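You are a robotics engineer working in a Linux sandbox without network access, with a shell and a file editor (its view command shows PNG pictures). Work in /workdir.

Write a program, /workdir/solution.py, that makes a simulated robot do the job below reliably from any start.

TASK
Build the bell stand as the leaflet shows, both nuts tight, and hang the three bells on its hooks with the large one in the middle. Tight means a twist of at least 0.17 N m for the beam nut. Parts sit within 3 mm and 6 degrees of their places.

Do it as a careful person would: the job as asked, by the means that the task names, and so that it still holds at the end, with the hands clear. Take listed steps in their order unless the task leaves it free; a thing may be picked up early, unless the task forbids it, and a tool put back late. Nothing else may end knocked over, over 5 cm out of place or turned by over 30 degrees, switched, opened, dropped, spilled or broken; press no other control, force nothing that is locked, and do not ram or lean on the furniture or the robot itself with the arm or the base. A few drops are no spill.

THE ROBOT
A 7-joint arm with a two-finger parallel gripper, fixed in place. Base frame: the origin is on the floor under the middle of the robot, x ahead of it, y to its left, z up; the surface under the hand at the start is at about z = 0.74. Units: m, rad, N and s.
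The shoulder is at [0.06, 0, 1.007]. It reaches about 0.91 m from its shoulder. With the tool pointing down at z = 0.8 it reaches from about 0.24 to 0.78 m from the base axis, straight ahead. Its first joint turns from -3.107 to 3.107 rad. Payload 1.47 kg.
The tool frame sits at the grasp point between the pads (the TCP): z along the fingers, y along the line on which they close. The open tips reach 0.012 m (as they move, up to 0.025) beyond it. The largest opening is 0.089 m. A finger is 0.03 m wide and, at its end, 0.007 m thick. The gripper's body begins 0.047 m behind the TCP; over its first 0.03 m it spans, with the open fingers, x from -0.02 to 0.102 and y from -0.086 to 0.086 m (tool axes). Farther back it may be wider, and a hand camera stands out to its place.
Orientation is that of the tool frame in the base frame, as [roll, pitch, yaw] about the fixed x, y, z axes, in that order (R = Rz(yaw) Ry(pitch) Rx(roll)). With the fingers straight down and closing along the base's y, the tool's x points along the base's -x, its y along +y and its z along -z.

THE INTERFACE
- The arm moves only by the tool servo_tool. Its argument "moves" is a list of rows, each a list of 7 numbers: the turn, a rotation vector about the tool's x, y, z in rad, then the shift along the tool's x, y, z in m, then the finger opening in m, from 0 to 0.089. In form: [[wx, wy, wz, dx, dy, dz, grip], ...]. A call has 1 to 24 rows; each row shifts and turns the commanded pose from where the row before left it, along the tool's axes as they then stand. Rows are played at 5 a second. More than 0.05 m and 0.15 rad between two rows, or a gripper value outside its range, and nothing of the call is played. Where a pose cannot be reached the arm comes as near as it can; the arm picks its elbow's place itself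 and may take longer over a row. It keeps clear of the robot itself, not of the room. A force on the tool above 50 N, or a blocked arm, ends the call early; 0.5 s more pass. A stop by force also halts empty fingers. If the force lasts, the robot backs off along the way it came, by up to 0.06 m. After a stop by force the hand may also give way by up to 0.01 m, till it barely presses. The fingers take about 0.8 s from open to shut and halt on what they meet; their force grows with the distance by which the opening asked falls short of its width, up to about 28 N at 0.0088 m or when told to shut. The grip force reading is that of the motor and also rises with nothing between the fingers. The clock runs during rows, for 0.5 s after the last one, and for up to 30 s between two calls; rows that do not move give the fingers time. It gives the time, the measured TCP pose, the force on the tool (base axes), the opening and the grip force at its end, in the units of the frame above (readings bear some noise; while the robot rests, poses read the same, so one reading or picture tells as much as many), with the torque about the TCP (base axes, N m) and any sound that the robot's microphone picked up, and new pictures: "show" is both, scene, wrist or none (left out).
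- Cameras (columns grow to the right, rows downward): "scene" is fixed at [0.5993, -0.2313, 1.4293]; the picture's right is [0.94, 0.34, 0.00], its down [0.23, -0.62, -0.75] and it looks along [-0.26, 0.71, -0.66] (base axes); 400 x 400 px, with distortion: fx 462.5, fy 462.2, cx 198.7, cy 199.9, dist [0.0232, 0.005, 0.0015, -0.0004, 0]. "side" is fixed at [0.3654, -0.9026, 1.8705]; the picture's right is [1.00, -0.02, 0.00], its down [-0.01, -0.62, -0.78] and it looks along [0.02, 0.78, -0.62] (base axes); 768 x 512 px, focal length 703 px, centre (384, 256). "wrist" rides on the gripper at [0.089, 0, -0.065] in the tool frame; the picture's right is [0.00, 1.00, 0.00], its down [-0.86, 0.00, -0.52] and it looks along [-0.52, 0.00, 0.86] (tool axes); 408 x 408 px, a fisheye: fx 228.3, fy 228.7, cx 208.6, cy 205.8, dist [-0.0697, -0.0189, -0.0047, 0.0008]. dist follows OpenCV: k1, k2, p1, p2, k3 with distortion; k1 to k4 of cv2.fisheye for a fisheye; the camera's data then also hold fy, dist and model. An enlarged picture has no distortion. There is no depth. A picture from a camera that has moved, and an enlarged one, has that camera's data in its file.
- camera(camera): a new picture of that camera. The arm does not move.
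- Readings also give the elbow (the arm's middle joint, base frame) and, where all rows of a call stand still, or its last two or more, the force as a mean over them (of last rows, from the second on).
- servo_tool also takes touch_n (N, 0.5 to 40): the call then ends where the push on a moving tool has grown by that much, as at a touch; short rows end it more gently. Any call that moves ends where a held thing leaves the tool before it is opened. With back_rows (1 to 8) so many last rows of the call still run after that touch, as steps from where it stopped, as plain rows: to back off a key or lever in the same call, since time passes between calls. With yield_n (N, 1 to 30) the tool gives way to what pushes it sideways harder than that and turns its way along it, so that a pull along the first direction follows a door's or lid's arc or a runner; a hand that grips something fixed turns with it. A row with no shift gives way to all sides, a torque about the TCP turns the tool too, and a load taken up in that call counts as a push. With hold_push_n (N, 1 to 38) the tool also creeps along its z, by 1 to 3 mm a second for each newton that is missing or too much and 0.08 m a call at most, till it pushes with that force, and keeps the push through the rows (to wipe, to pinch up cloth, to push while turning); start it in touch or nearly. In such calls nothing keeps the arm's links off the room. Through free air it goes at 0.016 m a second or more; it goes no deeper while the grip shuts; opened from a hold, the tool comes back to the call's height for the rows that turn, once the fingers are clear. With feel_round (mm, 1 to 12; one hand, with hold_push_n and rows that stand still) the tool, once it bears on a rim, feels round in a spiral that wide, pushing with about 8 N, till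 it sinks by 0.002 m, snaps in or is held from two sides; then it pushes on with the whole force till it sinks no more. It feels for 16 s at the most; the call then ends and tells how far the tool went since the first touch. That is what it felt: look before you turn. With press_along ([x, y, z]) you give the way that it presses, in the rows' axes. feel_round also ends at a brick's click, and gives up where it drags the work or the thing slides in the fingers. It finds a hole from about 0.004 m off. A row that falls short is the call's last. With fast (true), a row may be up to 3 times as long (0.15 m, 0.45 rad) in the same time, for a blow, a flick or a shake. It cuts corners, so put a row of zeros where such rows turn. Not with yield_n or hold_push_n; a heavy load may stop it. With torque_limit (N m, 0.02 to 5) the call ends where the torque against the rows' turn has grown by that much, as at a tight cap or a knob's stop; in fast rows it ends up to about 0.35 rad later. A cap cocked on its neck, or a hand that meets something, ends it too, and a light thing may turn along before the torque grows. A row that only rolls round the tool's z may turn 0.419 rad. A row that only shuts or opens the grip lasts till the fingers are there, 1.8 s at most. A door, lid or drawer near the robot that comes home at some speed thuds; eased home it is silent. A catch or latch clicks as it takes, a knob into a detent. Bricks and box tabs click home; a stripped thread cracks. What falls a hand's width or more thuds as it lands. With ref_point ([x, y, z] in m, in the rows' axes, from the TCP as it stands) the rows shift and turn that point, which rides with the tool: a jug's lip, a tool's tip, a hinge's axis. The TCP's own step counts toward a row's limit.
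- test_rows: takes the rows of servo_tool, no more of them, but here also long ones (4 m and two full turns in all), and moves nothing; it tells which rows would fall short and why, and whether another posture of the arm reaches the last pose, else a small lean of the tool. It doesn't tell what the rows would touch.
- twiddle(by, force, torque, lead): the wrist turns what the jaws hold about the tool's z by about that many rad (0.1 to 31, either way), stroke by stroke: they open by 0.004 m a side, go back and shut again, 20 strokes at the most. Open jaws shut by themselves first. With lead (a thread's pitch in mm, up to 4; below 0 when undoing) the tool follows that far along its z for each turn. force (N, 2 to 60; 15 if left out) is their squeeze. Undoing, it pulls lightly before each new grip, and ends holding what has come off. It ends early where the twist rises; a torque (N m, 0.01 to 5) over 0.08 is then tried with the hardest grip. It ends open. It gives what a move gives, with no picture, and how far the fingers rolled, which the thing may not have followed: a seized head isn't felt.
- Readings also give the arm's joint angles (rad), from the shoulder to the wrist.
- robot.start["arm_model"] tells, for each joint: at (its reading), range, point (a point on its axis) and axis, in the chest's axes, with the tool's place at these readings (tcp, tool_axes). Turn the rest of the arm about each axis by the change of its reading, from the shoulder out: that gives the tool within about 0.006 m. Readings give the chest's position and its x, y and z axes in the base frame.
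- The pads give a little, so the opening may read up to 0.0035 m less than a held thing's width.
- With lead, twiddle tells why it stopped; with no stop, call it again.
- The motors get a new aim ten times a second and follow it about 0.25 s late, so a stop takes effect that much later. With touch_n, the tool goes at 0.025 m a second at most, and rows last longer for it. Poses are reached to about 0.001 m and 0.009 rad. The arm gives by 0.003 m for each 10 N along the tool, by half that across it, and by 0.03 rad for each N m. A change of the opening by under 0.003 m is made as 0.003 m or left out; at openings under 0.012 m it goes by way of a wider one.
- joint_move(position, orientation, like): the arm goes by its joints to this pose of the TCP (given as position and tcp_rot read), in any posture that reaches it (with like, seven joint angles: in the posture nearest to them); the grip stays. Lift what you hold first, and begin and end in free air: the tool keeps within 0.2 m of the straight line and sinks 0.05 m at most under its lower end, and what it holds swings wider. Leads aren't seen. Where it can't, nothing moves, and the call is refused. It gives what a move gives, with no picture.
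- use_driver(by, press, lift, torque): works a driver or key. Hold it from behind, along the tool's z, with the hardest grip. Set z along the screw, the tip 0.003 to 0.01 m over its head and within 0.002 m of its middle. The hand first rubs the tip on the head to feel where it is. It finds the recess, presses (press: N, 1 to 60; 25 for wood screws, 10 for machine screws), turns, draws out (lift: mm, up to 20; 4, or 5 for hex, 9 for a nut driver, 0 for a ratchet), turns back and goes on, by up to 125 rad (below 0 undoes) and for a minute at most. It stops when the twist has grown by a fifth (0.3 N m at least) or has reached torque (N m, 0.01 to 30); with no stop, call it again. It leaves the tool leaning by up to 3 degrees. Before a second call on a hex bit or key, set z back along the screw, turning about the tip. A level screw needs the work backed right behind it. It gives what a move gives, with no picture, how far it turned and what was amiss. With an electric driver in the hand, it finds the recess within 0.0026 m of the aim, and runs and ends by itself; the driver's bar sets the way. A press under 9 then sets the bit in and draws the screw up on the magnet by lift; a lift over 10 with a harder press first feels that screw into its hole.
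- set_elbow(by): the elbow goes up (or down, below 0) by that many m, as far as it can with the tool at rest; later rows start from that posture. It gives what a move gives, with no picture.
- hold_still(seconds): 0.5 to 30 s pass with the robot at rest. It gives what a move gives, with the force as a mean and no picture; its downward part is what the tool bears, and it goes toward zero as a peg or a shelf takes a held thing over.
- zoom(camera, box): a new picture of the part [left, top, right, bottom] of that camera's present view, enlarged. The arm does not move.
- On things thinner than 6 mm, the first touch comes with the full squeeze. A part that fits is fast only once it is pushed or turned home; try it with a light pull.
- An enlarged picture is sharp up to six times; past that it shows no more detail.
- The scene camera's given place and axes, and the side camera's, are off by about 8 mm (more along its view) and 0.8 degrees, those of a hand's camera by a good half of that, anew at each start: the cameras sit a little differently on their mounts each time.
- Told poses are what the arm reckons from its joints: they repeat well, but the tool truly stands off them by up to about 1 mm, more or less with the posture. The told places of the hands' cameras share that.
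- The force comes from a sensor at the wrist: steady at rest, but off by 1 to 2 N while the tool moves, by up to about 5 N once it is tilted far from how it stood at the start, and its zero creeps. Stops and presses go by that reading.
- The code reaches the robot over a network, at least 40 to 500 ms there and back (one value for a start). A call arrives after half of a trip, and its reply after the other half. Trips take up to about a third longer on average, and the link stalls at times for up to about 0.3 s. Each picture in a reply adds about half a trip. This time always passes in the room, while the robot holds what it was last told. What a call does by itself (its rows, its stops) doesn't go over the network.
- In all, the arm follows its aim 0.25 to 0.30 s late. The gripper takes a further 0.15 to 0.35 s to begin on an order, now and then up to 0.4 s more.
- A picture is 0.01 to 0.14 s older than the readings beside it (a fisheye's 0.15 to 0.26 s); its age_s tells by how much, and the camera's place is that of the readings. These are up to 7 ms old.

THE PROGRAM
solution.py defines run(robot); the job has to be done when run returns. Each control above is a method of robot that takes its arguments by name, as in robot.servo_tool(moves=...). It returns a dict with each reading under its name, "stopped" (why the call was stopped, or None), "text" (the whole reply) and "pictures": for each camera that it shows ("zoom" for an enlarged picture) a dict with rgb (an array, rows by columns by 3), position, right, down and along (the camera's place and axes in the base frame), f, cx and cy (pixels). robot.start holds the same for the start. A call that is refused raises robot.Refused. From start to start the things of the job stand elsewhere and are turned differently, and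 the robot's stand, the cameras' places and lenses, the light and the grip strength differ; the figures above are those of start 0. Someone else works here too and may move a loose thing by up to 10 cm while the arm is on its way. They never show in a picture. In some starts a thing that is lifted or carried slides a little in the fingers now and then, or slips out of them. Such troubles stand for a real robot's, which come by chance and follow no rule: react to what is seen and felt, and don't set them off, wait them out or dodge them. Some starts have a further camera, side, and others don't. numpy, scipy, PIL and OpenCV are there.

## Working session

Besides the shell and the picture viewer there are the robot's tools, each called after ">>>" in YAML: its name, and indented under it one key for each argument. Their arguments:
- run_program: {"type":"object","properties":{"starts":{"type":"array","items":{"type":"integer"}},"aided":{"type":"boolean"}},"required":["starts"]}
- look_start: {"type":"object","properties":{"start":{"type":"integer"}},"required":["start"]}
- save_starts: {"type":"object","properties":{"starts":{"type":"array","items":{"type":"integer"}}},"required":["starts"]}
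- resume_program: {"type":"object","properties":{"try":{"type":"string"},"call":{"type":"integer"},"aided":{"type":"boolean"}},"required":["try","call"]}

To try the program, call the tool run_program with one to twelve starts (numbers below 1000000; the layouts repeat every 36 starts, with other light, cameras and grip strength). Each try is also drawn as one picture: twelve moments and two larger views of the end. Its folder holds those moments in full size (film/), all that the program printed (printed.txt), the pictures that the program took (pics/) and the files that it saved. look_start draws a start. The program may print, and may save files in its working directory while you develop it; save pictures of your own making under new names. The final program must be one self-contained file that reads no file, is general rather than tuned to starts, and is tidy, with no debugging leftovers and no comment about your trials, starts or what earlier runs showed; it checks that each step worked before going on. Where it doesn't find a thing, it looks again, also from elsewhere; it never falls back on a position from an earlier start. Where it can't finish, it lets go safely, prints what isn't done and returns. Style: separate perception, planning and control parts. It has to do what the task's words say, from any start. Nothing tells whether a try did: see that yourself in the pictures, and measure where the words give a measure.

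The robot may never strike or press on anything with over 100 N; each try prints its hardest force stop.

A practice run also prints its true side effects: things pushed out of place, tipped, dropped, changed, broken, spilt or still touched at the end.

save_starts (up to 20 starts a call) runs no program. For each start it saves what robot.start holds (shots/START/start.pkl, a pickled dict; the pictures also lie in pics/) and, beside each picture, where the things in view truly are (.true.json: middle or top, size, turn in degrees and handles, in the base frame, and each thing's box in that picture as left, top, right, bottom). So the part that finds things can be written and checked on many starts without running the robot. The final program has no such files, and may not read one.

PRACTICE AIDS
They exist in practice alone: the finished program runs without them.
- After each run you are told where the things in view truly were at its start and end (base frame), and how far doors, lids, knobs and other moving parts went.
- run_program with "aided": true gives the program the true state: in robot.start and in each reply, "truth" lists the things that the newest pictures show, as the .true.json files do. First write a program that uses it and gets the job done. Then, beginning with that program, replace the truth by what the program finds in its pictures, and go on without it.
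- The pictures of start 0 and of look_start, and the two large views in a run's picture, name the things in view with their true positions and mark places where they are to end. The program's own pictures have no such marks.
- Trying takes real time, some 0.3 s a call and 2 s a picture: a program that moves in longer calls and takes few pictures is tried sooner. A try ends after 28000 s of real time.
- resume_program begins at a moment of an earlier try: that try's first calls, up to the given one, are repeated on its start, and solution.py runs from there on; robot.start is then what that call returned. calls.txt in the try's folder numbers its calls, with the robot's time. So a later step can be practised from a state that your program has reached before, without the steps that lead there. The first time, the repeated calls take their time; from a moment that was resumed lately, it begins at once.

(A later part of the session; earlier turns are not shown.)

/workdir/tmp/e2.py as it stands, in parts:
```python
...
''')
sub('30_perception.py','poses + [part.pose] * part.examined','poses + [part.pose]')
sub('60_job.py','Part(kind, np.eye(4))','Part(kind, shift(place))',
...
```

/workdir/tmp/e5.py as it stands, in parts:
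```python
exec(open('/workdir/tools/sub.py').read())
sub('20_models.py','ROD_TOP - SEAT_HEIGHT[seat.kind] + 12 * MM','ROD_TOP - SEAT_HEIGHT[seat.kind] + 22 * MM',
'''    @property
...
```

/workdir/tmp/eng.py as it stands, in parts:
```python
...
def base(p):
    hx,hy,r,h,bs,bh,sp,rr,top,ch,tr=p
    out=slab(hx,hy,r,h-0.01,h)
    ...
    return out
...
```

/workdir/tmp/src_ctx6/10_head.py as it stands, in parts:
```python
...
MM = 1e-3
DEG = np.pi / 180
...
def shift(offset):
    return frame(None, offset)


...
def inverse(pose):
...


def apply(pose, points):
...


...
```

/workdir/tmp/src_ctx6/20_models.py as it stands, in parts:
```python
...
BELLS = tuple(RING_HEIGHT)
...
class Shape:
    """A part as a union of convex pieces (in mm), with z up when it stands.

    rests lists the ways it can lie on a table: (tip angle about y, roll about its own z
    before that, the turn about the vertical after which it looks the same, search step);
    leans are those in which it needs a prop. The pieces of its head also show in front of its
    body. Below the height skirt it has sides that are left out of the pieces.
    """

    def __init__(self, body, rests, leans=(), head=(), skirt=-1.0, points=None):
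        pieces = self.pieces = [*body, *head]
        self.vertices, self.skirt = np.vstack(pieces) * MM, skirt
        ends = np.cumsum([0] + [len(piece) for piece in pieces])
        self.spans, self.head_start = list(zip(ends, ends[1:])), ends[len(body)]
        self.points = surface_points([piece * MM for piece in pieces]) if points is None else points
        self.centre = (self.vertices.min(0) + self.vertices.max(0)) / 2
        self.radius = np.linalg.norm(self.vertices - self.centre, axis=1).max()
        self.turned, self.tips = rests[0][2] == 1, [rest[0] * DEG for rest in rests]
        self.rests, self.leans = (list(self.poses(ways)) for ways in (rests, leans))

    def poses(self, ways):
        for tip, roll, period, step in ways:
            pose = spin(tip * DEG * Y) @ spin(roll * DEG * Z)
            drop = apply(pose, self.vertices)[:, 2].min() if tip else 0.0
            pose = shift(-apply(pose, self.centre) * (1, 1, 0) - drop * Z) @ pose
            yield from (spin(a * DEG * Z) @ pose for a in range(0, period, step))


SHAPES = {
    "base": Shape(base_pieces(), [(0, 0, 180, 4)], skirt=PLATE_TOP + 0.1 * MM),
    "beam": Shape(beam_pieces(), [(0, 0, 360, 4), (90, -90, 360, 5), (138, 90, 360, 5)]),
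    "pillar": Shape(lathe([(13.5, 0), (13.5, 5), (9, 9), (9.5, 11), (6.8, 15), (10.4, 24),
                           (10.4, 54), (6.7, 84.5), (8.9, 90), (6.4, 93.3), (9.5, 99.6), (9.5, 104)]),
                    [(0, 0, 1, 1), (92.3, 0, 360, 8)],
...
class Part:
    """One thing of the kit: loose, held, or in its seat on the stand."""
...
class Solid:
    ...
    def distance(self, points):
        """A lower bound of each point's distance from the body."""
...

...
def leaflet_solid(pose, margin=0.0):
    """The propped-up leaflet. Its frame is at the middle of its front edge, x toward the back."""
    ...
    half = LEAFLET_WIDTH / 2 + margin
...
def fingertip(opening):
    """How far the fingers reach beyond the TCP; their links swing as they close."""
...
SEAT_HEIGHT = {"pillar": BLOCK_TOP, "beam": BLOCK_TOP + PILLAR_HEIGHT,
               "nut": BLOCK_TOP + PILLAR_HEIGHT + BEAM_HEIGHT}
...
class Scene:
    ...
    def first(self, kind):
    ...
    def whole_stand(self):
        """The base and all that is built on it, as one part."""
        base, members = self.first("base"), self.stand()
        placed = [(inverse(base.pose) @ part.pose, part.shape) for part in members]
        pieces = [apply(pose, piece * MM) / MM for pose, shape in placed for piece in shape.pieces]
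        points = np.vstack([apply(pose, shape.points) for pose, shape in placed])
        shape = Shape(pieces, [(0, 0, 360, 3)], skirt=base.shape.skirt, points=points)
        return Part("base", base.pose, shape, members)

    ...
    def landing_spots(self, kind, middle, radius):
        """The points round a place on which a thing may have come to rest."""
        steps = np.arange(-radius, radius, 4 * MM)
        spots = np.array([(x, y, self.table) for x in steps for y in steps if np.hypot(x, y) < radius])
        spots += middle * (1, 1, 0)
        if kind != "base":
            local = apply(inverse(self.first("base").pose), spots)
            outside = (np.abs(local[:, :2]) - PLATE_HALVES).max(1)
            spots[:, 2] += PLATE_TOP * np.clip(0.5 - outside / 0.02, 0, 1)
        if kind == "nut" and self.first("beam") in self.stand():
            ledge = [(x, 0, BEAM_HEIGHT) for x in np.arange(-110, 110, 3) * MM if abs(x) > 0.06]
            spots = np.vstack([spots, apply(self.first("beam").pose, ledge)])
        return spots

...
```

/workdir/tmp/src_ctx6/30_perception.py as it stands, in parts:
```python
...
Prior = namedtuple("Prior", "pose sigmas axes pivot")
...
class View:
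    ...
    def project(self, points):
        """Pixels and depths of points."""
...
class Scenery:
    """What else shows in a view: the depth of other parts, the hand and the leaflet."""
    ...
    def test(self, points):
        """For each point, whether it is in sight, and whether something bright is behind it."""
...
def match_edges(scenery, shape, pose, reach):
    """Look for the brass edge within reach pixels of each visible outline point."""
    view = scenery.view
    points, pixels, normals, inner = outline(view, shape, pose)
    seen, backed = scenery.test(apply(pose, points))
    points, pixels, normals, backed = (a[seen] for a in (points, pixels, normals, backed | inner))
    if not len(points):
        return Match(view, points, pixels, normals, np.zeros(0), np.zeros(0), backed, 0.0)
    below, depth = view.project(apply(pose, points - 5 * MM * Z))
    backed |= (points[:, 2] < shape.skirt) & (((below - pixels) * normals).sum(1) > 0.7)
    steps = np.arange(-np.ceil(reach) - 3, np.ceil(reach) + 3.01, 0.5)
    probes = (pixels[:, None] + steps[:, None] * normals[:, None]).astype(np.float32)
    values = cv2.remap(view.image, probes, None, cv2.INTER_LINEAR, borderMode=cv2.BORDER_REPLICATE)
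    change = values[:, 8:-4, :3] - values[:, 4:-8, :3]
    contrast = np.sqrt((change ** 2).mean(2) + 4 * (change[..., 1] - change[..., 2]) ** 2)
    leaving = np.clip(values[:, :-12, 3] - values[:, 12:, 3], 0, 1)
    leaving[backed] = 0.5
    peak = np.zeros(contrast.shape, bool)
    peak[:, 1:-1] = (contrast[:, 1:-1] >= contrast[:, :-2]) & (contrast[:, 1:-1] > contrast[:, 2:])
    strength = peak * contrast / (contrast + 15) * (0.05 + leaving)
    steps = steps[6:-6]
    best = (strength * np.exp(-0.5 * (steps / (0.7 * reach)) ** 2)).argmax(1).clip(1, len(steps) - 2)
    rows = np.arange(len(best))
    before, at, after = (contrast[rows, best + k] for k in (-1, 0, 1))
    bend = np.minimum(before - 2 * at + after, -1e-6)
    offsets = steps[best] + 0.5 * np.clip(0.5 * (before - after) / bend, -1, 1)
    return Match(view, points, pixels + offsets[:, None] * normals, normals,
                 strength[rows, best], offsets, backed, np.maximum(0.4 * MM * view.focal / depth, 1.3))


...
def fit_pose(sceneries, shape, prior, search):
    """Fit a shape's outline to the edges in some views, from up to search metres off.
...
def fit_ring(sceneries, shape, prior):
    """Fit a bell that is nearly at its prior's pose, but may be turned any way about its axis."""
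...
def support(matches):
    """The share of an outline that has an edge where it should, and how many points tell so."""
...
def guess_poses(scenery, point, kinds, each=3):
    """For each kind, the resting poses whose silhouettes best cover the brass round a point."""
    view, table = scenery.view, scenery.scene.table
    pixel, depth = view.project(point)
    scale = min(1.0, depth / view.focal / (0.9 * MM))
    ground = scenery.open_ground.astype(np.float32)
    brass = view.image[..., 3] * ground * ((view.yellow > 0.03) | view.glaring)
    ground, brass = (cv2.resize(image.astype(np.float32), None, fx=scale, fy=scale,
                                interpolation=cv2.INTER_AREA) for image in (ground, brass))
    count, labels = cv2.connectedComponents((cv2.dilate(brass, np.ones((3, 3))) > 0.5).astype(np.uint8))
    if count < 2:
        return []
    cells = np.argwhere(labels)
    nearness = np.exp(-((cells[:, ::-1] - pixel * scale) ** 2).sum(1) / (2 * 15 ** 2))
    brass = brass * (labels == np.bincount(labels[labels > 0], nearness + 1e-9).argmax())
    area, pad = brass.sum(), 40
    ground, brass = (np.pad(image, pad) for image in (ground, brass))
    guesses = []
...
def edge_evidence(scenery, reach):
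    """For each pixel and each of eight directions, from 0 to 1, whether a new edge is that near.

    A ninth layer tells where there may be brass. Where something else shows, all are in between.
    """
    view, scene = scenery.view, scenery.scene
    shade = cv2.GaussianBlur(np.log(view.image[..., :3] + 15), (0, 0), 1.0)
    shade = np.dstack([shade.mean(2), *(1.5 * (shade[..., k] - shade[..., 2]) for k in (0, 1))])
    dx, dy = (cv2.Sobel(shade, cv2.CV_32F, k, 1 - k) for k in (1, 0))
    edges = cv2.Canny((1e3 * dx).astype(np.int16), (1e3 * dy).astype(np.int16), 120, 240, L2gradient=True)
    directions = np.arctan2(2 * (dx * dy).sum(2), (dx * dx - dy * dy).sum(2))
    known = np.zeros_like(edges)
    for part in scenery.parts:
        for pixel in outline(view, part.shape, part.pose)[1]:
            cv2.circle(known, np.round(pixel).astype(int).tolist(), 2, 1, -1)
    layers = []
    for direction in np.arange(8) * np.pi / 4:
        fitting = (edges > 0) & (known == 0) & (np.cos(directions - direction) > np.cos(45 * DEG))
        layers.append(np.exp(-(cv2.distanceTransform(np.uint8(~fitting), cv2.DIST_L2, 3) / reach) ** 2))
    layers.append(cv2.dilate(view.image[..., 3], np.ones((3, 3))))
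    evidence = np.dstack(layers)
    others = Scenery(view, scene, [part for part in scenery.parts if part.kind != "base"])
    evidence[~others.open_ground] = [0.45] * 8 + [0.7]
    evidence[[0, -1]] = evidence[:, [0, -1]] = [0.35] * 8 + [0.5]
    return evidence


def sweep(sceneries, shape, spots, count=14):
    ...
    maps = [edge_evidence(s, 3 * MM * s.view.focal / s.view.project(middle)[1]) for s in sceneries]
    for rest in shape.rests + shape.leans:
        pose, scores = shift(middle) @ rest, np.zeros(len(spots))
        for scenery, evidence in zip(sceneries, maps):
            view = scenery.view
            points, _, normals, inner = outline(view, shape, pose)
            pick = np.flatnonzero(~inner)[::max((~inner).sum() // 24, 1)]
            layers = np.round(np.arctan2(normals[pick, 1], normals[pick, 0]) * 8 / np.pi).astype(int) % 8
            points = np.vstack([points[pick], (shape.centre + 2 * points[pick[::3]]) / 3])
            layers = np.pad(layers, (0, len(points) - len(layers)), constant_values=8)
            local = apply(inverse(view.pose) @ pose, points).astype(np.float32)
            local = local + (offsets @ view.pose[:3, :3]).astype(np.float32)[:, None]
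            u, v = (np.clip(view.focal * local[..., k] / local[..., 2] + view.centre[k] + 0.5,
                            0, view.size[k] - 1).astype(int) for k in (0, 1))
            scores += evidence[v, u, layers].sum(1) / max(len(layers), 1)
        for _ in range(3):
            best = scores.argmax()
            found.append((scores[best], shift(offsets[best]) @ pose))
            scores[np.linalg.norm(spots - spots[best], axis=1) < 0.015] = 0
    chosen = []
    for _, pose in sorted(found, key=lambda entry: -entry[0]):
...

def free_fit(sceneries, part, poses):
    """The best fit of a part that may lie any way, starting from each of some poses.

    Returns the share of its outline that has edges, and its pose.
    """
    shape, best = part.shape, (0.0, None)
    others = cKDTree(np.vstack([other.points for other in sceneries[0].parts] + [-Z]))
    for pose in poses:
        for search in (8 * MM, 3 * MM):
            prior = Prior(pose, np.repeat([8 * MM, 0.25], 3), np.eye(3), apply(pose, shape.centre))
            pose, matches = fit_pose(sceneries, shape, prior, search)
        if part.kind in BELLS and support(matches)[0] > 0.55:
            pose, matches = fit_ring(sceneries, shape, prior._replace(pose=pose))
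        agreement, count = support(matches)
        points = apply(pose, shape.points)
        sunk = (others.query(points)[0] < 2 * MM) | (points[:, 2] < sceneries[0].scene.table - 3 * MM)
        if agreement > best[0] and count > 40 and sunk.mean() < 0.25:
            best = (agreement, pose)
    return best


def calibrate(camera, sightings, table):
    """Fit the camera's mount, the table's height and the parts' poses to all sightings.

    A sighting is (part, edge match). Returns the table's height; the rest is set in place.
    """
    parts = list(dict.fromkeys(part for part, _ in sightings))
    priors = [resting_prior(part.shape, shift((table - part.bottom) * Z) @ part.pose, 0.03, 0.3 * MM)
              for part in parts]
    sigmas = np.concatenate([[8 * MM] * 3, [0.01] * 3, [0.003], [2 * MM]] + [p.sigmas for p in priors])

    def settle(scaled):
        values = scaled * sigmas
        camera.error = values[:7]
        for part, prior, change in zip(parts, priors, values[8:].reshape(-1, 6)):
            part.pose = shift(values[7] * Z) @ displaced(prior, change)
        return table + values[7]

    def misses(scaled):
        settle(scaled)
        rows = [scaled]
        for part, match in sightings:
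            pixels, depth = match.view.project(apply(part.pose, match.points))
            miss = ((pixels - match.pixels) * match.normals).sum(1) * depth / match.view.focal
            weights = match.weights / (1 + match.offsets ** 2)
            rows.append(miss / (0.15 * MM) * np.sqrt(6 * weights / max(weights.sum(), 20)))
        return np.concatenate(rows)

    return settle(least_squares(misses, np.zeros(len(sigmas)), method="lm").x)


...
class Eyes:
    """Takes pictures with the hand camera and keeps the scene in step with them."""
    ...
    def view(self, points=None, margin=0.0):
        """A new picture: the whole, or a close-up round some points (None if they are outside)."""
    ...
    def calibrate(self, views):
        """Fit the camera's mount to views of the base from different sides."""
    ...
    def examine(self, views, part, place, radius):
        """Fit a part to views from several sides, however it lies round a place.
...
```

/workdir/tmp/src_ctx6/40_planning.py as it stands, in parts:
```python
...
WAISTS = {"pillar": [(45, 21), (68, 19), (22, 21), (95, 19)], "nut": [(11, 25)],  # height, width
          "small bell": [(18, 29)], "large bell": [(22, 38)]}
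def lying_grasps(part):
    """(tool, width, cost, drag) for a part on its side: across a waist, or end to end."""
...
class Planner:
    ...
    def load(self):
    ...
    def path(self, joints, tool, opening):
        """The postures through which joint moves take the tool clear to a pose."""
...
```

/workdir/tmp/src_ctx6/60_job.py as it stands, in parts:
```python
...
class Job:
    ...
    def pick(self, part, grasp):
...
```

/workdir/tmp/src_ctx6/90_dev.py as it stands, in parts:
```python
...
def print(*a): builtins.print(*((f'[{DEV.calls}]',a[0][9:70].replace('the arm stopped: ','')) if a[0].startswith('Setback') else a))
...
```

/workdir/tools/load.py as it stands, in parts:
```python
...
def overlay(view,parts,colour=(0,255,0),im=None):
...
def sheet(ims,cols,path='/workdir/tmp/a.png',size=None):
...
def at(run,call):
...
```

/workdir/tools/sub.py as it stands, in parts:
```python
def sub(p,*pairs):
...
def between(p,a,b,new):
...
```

```bash
cd /workdir && export OPENBLAS_NUM_THREADS=1 && cat > tools/hunt2.py <<'E'
# re-run logged EXAMINE calls offline: hunt2.py RUNGLOB [radius filter] 
exec(open('/workdir/tools/load.py').read())
import re
NAMES={'bell stand base':'base','hook beam':'beam','brass pillar':'pillar','beam nut':'nut'}
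def cases(pattern):
    for d in sorted(glob.glob('/workdir/runs/'+pattern)):
        run=os.path.basename(d); pk=sorted(int(os.path.basename(f)[:4]) for f in glob.glob(d+'/dbg/0*.pkl')+glob.glob(d+'/dbg/1*.pkl')); last=None
        for l in open(d+'/log.txt'):
            m=re.match(r'\[(\d+) \d+s\] EXAMINE (.*?) (0\.\d+) (\d) ',l)
            if m and int(m[4])>1 and m[2]!='base':
                c=int(m[1]); yield run,c,m[2],float(m[3]),[k for k in pk if k<=c][-int(m[4]):]
if __name__=='__main__':
  seen=set(); only=sys.argv[2:] 
  for run,c,kind,radius,calls in cases(sys.argv[1]):
    if only and str(c) not in only: continue
    views=[at(run,k)[3] for k in calls]; sc=at(run,calls[-1])[2]
    ts=[t for v in views for t in (v.truth or []) if NAMES.get(t['name'],t['name'])==kind]
    ts=[t for t in ts if not any(p.kind==kind and np.linalg.norm(p.centre-t['centre'])<.008 for p in sc.parts)]
    if not ts: continue
    t=ts[-1]; key=(run,radius,tuple(np.round(np.array(t['centre'])*200).astype(int)))
    if key in seen: continue
    seen.add(key)
    place=np.array(t['centre'])+radius*np.array([.3,-.3,0]); eyes=Eyes.__new__(Eyes); eyes.scene=sc
    part=Part(kind,shift(place)); t0=time.process_time(); r=eyes.examine(views,part,place,radius)
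    err=np.linalg.norm(part.centre-t['centre'])*1e3; ok=err<4 and abs(part.tip/DEG-t['tilt'])<8
    print(run,c,kind,radius,len(views),f"{r:.2f} err {err:.1f} tip {part.tip/DEG:.0f}/{t['tilt']} rel {(apply(inverse(sc.first('base').pose),t['centre'])*1e3).round()} {time.process_time()-t0:.1f}s",'' if ok else 'WRONG',flush=True)
E
(python3 tools/hunt2.py '021*' > tmp/h1.txt 2>&1 &) ; python3 tools/hunt2.py '022*' > tmp/h2.txt 2>&1; cat tmp/h1.txt tmp/h2.txt
```

```text
021_start10 127 pillar 0.13 4 0.92 err 167.5 tip 85/0 rel [-12. -63.  53.] 4.8s WRONG
021_start10 141 pillar 0.025 4 0.89 err 0.8 tip 0/0 rel [-12. -63.  53.] 3.9s 
021_start12 140 beam 0.13 4 0.97 err 5.5 tip 0/0 rel [   8. -182.   22.] 7.6s WRONG
021_start12 154 beam 0.025 4 0.92 err 2.4 tip 0/0 rel [   8. -182.   22.] 4.9s 
021_start2 340 large bell 0.13 4 0.89 err 0.4 tip 0/0 rel [-116.   64.   35.] 14.0s 
021_start2 357 large bell 0.025 4 0.86 err 0.5 tip 0/0 rel [-116.   64.   35.] 13.1s 
021_start3 198 nut 0.13 4 0.79 err 3.8 tip 53/79 rel [-130.   27.   14.] 3.9s WRONG
022_start11 137 beam 0.13 4 0.89 err 1.6 tip 0/0 rel [167. 387.  23.] 10.2s 
022_start11 146 beam 0.02 3 0.78 err 37.5 tip 174/0 rel [167. 387.  23.] 4.1s WRONG
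022_start13 138 beam 0.13 4 0.80 err 1.9 tip 0/0 rel [270. -34.  23.] 8.8s 
022_start13 151 beam 0.02 4 0.98 err 2.0 tip 0/0 rel [270. -34.  23.] 4.9s 
022_start13 218 nut 0.13 4 0.85 err 1.7 tip 91/93 rel [271.  76.  13.] 4.3s 
022_start13 232 nut 0.02 4 0.96 err 1.6 tip 93/93 rel [271.  76.  13.] 3.4s 
022_start17 126 beam 0.13 4 0.88 err 0.7 tip 0/0 rel [259.  37.  22.] 9.8s 
022_start17 140 beam 0.02 4 0.93 err 0.7 tip 0/0 rel [259.  37.  22.] 5.7s 
022_start2 110 pillar 0.13 4 0.81 err 0.9 tip 92/92 rel [ 20. -75.  12.] 6.4s 
022_start2 126 pillar 0.02 4 0.85 err 1.0 tip 92/92 rel [ 20. -75.  12.] 3.8s 
022_start2 184 pillar 0.13 4 0.75 err 0.9 tip 92/92 rel [ 80. -93.  11.] 6.0s 
022_start2 199 pillar 0.02 4 0.90 err 0.8 tip 92/92 rel [ 80. -93.  11.] 3.8s 
022_start2 265 pillar 0.13 4 0.73 err 0.6 tip 92/92 rel [ 84. -86.  11.] 5.9s 
022_start2 281 pillar 0.02 4 0.84 err 0.5 tip 92/92 rel [ 84. -86.  11.] 4.0s 
022_start2 307 pillar 0.13 4 0.73 err 0.4 tip 92/92 rel [ 155. -124.   11.] 6.0s 
022_start2 355 pillar 0.13 4 0.70 err 1.0 tip 92/92 rel [144. -26.  12.] 5.7s 
022_start2 368 pillar 0.02 4 0.69 err 0.9 tip 92/92 rel [144. -26.  12.] 3.6s 
022_start2 436 beam 0.13 4 0.88 err 1.4 tip 0/0 rel [ 282. -159.   22.] 9.3s 
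022_start2 450 beam 0.02 4 0.84 err 1.0 tip 0/0 rel [ 282. -159.   22.] 5.5s 
022_start2 561 nut 0.13 4 0.72 err 1.0 tip 91/93 rel [148.  99.  12.] 4.7s 
022_start2 577 nut 0.02 4 0.96 err 0.9 tip 92/93 rel [148.  99.  12.] 3.2s 
022_start3 193 nut 0.13 4 0.90 err 12.2 tip 178/0 rel [-207.   19.   16.] 4.9s WRONG
022_start3 210 nut 0.02 4 0.79 err 0.7 tip 0/0 rel [-207.   19.   16.] 3.5s 
022_start3 241 nut 0.13 4 0.86 err 1.0 tip 124/123 rel [-206.   -2.   11.] 4.7s 
022_start3 255 nut 0.02 4 0.64 err 0.9 tip 121/123 rel [-206.   -2.   11.] 3.2s 
022_start3 404 nut 0.13 4 0.90 err 0.9 tip 123/123 rel [-237.   16.   11.] 4.9s 
022_start3 422 nut 0.02 4 0.92 err 0.9 tip 123/123 rel [-237.   16.   11.] 3.3s 
022_start3 867 nut 0.13 4 0.75 err 118.6 tip 94/93 rel [-215.   -5.   12.] 5.1s WRONG
022_start3 881 nut 0.02 4 0.93 err 1.2 tip 94/93 rel [-215.   -5.   12.] 3.3s 
```

```bash
cd /workdir && export OPENBLAS_NUM_THREADS=1 && cat > tmp/t3.py <<'E'
exec(open('/workdir/tools/hunt2.py').read().split("if __name__")[0])
ims=[]
for pat,cc in (('021_start10',127),('022_start3',867),('022_start3',193)):
  for run,c,kind,radius,calls in cases(pat):
    if c!=cc: continue
    views=[at(run,k)[3] for k in calls]; sc=at(run,calls[-1])[2]
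    ts=[t for v in views for t in (v.truth or []) if NAMES.get(t['name'],t['name'])==kind]
    ts=[t for t in ts if not any(p.kind==kind and np.linalg.norm(p.centre-t['centre'])<.008 for p in sc.parts)]; t=ts[-1]
    place=np.array(t['centre'])+radius*np.array([.3,-.3,0]); eyes=Eyes.__new__(Eyes); eyes.scene=sc
    part=Part(kind,shift(place)); r=eyes.examine(views,part,place,radius); print(r,part.centre)
    ims+=[overlay(v,[part]) for v in views]
sheet(ims,4)
E
python3 tmp/t3.py
```

```text
0.9170403587443946 [0.5665 0.1587 0.753 ]
0.7475247524752476 [0.5624 0.3011 0.7487]
0.8961038961038961 [0.4325 0.2489 0.7448]
```

View /workdir/tmp/a.png

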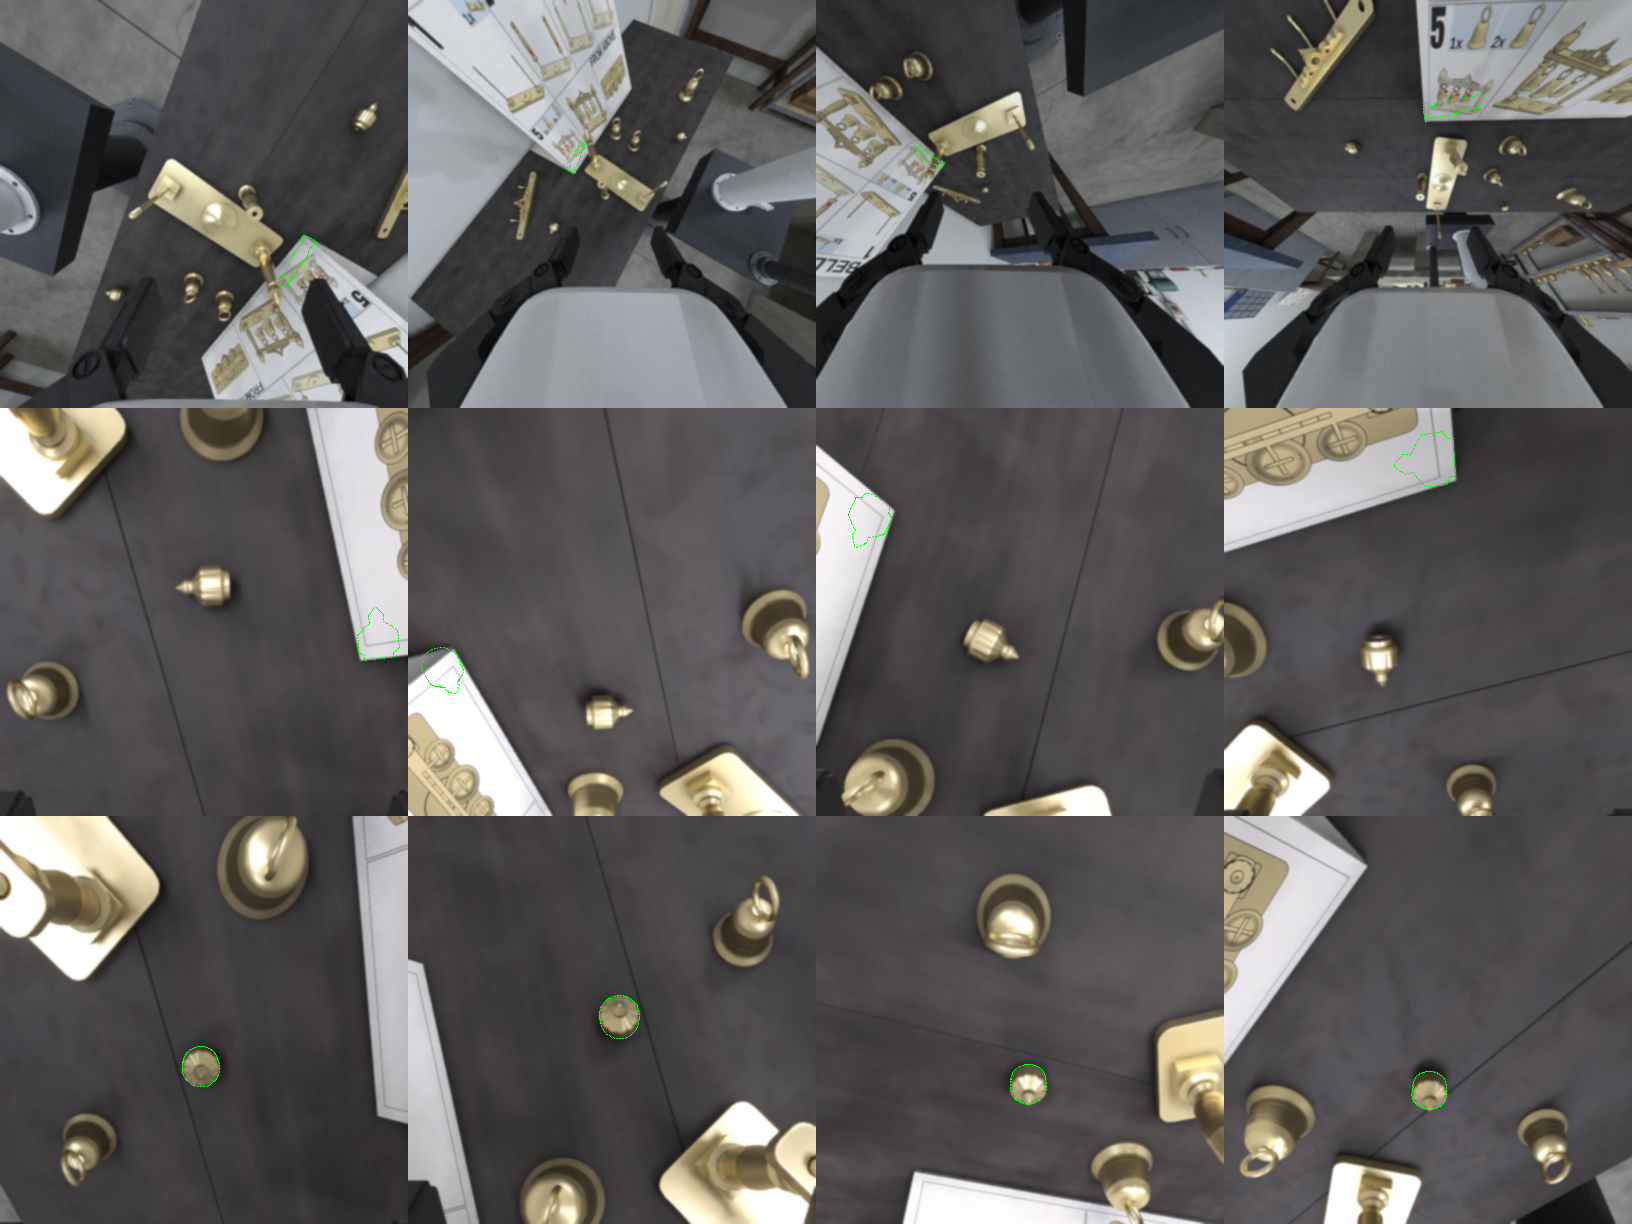

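```bash
cd /workdir && export OPENBLAS_NUM_THREADS=1 && cat > tmp/e6.py <<'E'
exec(open('/workdir/tools/sub.py').read())
sub('20_models.py',
'''    body. Below the height skirt it has sides that are left out of the pieces.
    """

    def __init__(self, body, rests, leans=(), head=(), skirt=-1.0, points=None):
        pieces = self.pieces = [*body, *head]
        self.vertices, self.skirt = np.vstack(pieces) * MM, skirt
''','''    body. Flat upright sides mirror the dark table: those below the height skirt are left out
    of the pieces, and the rim of those that end at the height faint is not looked for.
    """

    def __init__(self, body, rests, leans=(), head=(), skirt=-1.0, faint=-1.0, points=None):
        pieces = self.pieces = [*body, *head]
        self.vertices, self.skirt, self.faint = np.vstack(pieces) * MM, skirt, faint
''',
'(138, 90, 360, 5)]),','(138, 90, 360, 5)], faint=0.0),',
'''        shape = Shape(pieces, [(0, 0, 360, 3)], skirt=base.shape.skirt, points=points)
''','''        shape = Shape(pieces, [(0, 0, 360, 3)], skirt=base.shape.skirt, faint=SEAT_HEIGHT["beam"],
                      points=points)
''',
'''        spots += middle * (1, 1, 0)
''','''        spots += middle * (1, 1, 0)
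        spots = spots[leaflet_solid(self.leaflet).distance(spots + 0.01 * Z) > 0]
''')
sub('30_perception.py',
'''    seen, backed = scenery.test(apply(pose, points))
    points, pixels, normals, backed = (''','''    seen, backed = scenery.test(apply(pose, points))
    seen &= (np.abs(points[:, 2] - shape.faint) > 1 * MM) | (pose[2, 2] < 0.7)
    points, pixels, normals, backed = (''',
'''    A ninth layer tells where there may be brass. Where something else shows, all are in between.
''','''    Two more layers tell where there may be brass, and where there may be bare table. Where
    something else shows, all are in between.
''',
'''    layers.append(cv2.dilate(view.image[..., 3], np.ones((3, 3))))
    evidence = np.dstack(layers)
''','''    brass = view.image[..., 3]
    layers += [cv2.dilate(brass, np.ones((3, 3))), np.where(scenery.open_ground, 1 - brass, 0.8)]
    evidence = np.dstack(layers)
''',
'[0.45] * 8 + [0.7]','[0.45] * 8 + [0.7] * 2','[0.35] * 8 + [0.5]','[0.35] * 8 + [0.5] * 2',
'''            points = np.vstack([points[pick], (shape.centre + 2 * points[pick[::3]]) / 3])
            layers = np.pad(layers, (0, len(points) - len(layers)), constant_values=8)
            local = apply(inverse(view.pose) @ pose, points).astype(np.float32)
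            local = local + (offsets @ view.pose[:3, :3]).astype(np.float32)[:, None]
''','''            layers = np.concatenate([layers, np.repeat([8, 9], len(pick[::2]))])
            rim = apply(inverse(view.pose) @ pose, points[pick])
            across = np.pad(normals[pick[::2]], ((0, 0), (0, 1))) * MM
            local = np.vstack([rim, rim[::2] - 2 * across, rim[::2] + 4 * across]).astype(np.float32)
            local = local + (offsets @ view.pose[:3, :3]).astype(np.float32)[:, None]
''')
between('30_perception.py','def free_fit(','def calibrate(camera','''def free_fit(sceneries, part, poses):
    """The best fit of a part that may lie any way, starting from each of some poses.

    Returns the share of its outline that has edges, each view being allowed a little play, and its pose.
    """
    shape, best, scene = part.shape, (0.0, None), sceneries[0].scene
    others = cKDTree(np.vstack([other.points for other in sceneries[0].parts] + [-Z]))
    for pose in poses:
        for search in (8 * MM, 3 * MM):
            prior = Prior(pose, np.repeat([8 * MM, 0.25], 3), np.eye(3), apply(pose, shape.centre))
            pose, matches = fit_pose(sceneries, shape, prior, search)
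        if part.kind in BELLS and support(matches)[0] > 0.55:
            pose, matches = fit_ring(sceneries, shape, prior._replace(pose=pose))
        points = apply(pose, shape.points)
        depth = np.maximum(scene.table - points[:, 2], -sceneries[0].leaflet.distance(points)).max()
        agreement, count = support(matches)
        if (agreement > 0.7 * best[0] and count > 40 and depth < 5 * MM
                and (others.query(points)[0] < 2 * MM).mean() < 0.25):
            play = prior._replace(pose=pose, sigmas=np.repeat([0.3 * MM, 1e-3], 3))
            agreement = support([fit_pose([scenery], shape, play, 0)[1][0] for scenery in sceneries])[0]
            best = max(best, (agreement, pose), key=lambda entry: entry[0])
    return best


''')
E
python3 tmp/e6.py; (python3 tools/hunt2.py '021*' > tmp/h1.txt 2>&1 &) ; python3 tools/hunt2.py '022*' > tmp/h2.txt 2>&1; cat tmp/h1.txt tmp/h2.txt | cut -c5-
```

```text
start10 127 pillar 0.13 4 0.91 err 1.0 tip 0/0 rel [-12. -63.  53.] 5.3s 
start10 141 pillar 0.025 4 0.93 err 0.8 tip 0/0 rel [-12. -63.  53.] 3.8s 
start12 140 beam 0.13 4 0.96 err 3.0 tip 0/0 rel [   8. -182.   22.] 8.5s 
start12 154 beam 0.025 4 0.99 err 2.5 tip 0/0 rel [   8. -182.   22.] 5.6s 
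start2 340 large bell 0.13 4 0.89 err 0.4 tip 0/0 rel [-116.   64.   35.] 19.2s 
start2 357 large bell 0.025 4 0.87 err 0.5 tip 0/0 rel [-116.   64.   35.] 13.5s 
start3 198 nut 0.13 4 0.76 err 6.6 tip 32/79 rel [-130.   27.   14.] 5.0s WRONG
start11 137 beam 0.13 4 0.98 err 1.4 tip 0/0 rel [167. 387.  23.] 11.0s 
start11 146 beam 0.02 3 0.99 err 1.5 tip 0/0 rel [167. 387.  23.] 4.3s 
start13 138 beam 0.13 4 0.98 err 2.0 tip 0/0 rel [270. -34.  23.] 10.9s 
start13 151 beam 0.02 4 0.98 err 2.0 tip 0/0 rel [270. -34.  23.] 5.5s 
start13 218 nut 0.13 4 0.66 err 6.9 tip 8/93 rel [271.  76.  13.] 6.2s WRONG
start13 232 nut 0.02 4 0.98 err 1.6 tip 93/93 rel [271.  76.  13.] 4.5s 
start17 126 beam 0.13 4 0.98 err 0.7 tip 0/0 rel [259.  37.  22.] 10.9s 
start17 140 beam 0.02 4 0.97 err 0.8 tip 0/0 rel [259.  37.  22.] 6.3s 
start2 110 pillar 0.13 4 0.80 err 0.9 tip 92/92 rel [ 20. -75.  12.] 6.3s 
start2 126 pillar 0.02 4 0.89 err 1.0 tip 92/92 rel [ 20. -75.  12.] 3.6s 
start2 184 pillar 0.13 4 0.76 err 1.0 tip 92/92 rel [ 80. -93.  11.] 5.6s 
start2 199 pillar 0.02 4 0.93 err 0.8 tip 92/92 rel [ 80. -93.  11.] 3.4s 
start2 265 pillar 0.13 4 0.74 err 0.6 tip 92/92 rel [ 84. -86.  11.] 5.6s 
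start2 281 pillar 0.02 4 0.83 err 0.5 tip 92/92 rel [ 84. -86.  11.] 3.3s 
start2 307 pillar 0.13 4 0.73 err 0.4 tip 92/92 rel [ 155. -124.   11.] 5.8s 
start2 355 pillar 0.13 4 0.71 err 1.0 tip 92/92 rel [144. -26.  12.] 5.5s 
start2 368 pillar 0.02 4 0.71 err 0.9 tip 92/92 rel [144. -26.  12.] 3.2s 
start2 436 beam 0.13 4 0.99 err 0.9 tip 0/0 rel [ 282. -159.   22.] 9.4s 
start2 450 beam 0.02 4 0.98 err 1.0 tip 0/0 rel [ 282. -159.   22.] 4.9s 
start2 561 nut 0.13 4 0.73 err 1.0 tip 91/93 rel [148.  99.  12.] 5.4s 
start2 577 nut 0.02 4 0.97 err 0.9 tip 92/93 rel [148.  99.  12.] 3.9s 
start3 193 nut 0.13 4 0.89 err 1.0 tip 0/0 rel [-207.   19.   16.] 5.0s 
start3 210 nut 0.02 4 0.90 err 0.7 tip 0/0 rel [-207.   19.   16.] 3.4s 
start3 241 nut 0.13 4 0.86 err 0.9 tip 125/123 rel [-206.   -2.   11.] 4.8s 
start3 255 nut 0.02 4 0.92 err 0.9 tip 121/123 rel [-206.   -2.   11.] 3.3s 
start3 404 nut 0.13 4 0.91 err 0.9 tip 123/123 rel [-237.   16.   11.] 5.1s 
start3 422 nut 0.02 4 0.97 err 0.9 tip 123/123 rel [-237.   16.   11.] 4.2s 
start3 867 nut 0.13 4 0.75 err 1.1 tip 93/93 rel [-215.   -5.   12.] 5.5s 
start3 881 nut 0.02 4 0.98 err 1.2 tip 94/93 rel [-215.   -5.   12.] 4.0s 
```

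```bash
cd /workdir && export OPENBLAS_NUM_THREADS=1 && cat > tmp/t3.py <<'E'
exec(open('/workdir/tools/hunt2.py').read().split("if __name__")[0])
def marks(view,m,scale=1):
    im=view.image[...,2::-1].clip(0,255).astype(np.uint8).copy(); im=cv2.resize(im,None,fx=scale,fy=scale,interpolation=cv2.INTER_CUBIC)
    for u,o,w in zip(m.pixels-m.offsets[:,None]*m.normals,m.offsets/np.maximum(m.tolerance,1e-6),m.weights):
        cv2.circle(im,(int(scale*(u[0]+.5)),int(scale*(u[1]+.5))),1,(0,255,0) if abs(o)<1 and w>.08 else (0,0,255) if w>.08 else (255,0,0),-1)
    return im
ims=[]
for pat,cc,scale in (('022_start2',368,1.3),('022_start3',867,4)):
  for run,c,kind,radius,calls in cases(pat):
    if c!=cc: continue
    views=[at(run,k)[3] for k in calls]; sc=at(run,calls[-1])[2]
    ts=[t for v in views for t in (v.truth or []) if NAMES.get(t['name'],t['name'])==kind]
    ts=[t for t in ts if not any(p.kind==kind and np.linalg.norm(p.centre-t['centre'])<.008 for p in sc.parts)]; t=ts[-1]
    place=np.array(t['centre'])+radius*np.array([.3,-.3,0]); eyes=Eyes.__new__(Eyes); eyes.scene=sc
    part=Part(kind,shift(place)); r=eyes.examine(views,part,place,radius); print(r,part.centre)
    for v in views:
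        im=marks(v,match_edges(Scenery(v,sc),part.shape,part.pose,3),scale); u=(v.project(part.centre)[0]*scale).astype(int)
        ims.append(np.pad(im,((200,200),(200,200),(0,0)))[u[1]:u[1]+400,u[0]:u[0]+400])
sheet(ims,4)
E
python3 tmp/t3.py
```

```text
0.7096968238691048 [0.2015 0.5558 0.7513]
0.7494646680942184 [0.4474 0.2691 0.7523]
```

View /workdir/tmp/a.png

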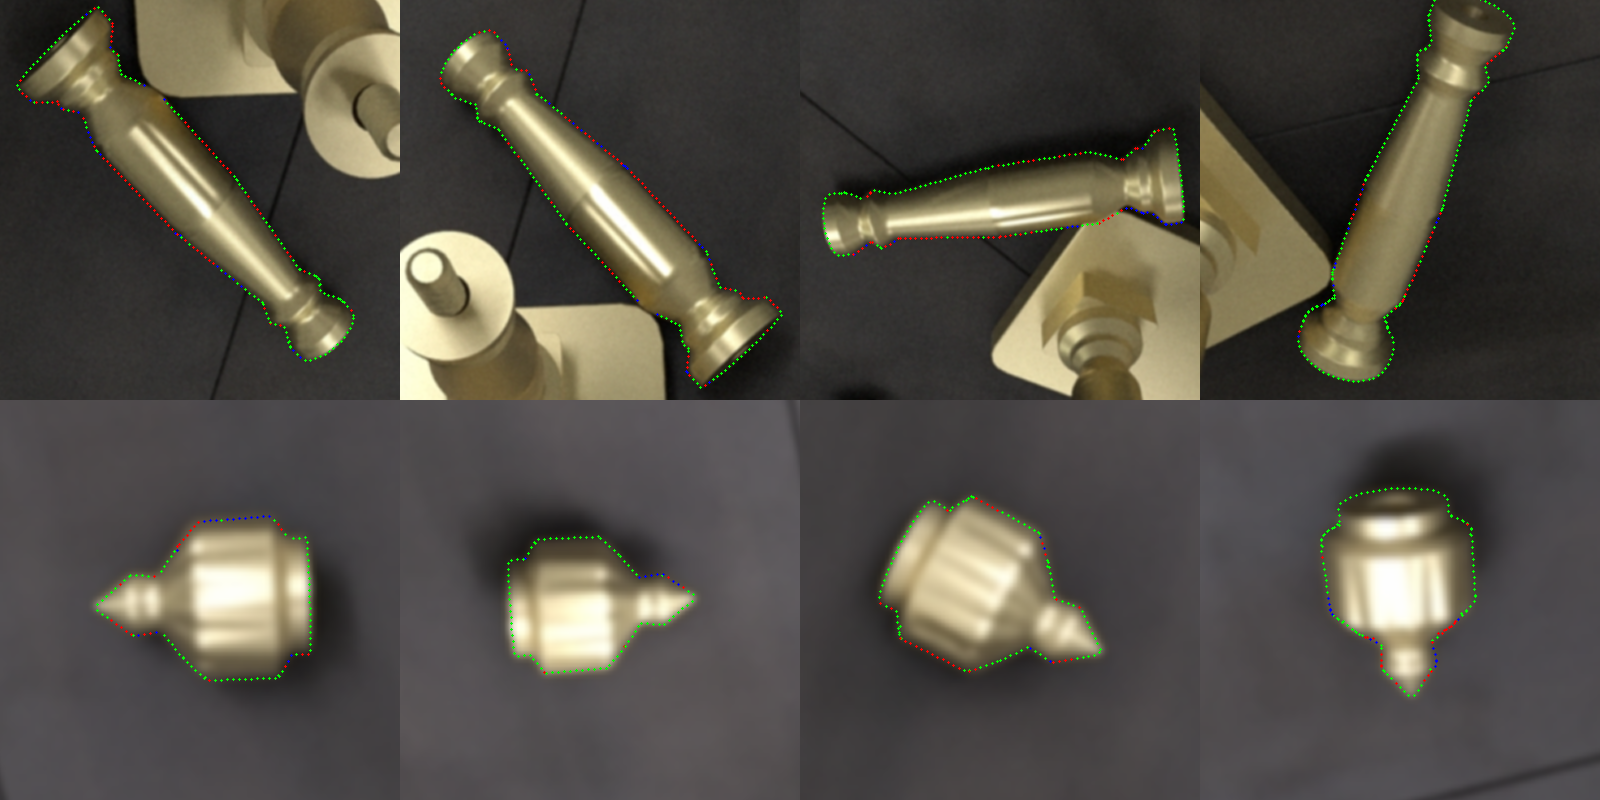

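```bash
cd /workdir && export OPENBLAS_NUM_THREADS=1 && cat > tmp/t4.py <<'E'
exec(open('/workdir/tools/load.py').read())
for kind,tips in (('nut',(92,123,57)),('pillar',(92.3,)),('large bell',(106,)),('small bell',(106,))):
  for tip in tips:
    sh=SHAPES[kind]; pose=shift([.4,.3,.74])@next(sh.poses([(tip,90 if 'bell' in kind else 0,1,1)])); p=Part(kind,pose); out=[]
    for k,(tool,w,c,d) in enumerate(lying_grasps(p)):
        if k>=14: break
        x,y,z=apply(inverse(tool)@pose,WAISTS[kind][0][0]*MM*Z)
        out.append(f"{np.degrees(np.arctan2(tool[2,0],-tool[2,2])):.0f}:({(15*MM-abs(x))*1e3:.0f},{(fingertip(w)-z)*1e3:.0f})")
    print(kind,tip,' '.join(out))
E
python3 tmp/t4.py
```

```text
nut 92 -30:(6,10) -15:(8,9) 0:(15,11) 15:(8,5) 30:(10,1) 45:(13,-1) 60:(13,-0) -30:(10,1) -15:(8,5) 0:(15,11) 15:(8,9) 30:(6,10) 45:(8,8) 60:(10,6)
nut 123 -30:(6,10) -15:(8,10) 0:(15,12) 15:(8,10) 30:(6,10) 45:(12,-1) 60:(14,-4) -30:(6,10) -15:(8,10) 0:(15,12) 15:(8,10) 30:(6,10) 45:(9,9) 60:(10,6)
nut 57 -30:(6,10) -15:(6,11) 0:(5,12) 15:(9,7) 30:(14,5) 45:(11,6) 60:(10,6) -30:(14,5) -15:(9,7) 0:(5,12) 15:(6,11) 30:(6,10) 45:(9,9) 60:(10,6)
pillar 92.3 -30:(5,9) -15:(8,9) 0:(15,10) 15:(8,9) 30:(5,9) 45:(7,7) 60:(9,5) -30:(5,9) -15:(8,9) 0:(15,10) 15:(8,9) 30:(5,9) 45:(7,7) 60:(9,5)
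large bell 106 -30:(9,16) -15:(10,16) 0:(15,18) 15:(10,16) 30:(13,14) 45:(14,12) 60:(14,9) -30:(13,14) -15:(10,16) 0:(15,18) 15:(10,16) 30:(9,16) 45:(13,13) 60:(14,9)
small bell 106 -30:(7,12) -15:(8,12) 0:(15,14) 15:(8,12) 30:(15,7) 45:(14,5) 60:(13,5) -30:(15,7) -15:(8,12) 0:(15,14) 15:(8,12) 30:(7,12) 45:(10,10) 60:(12,7)
```

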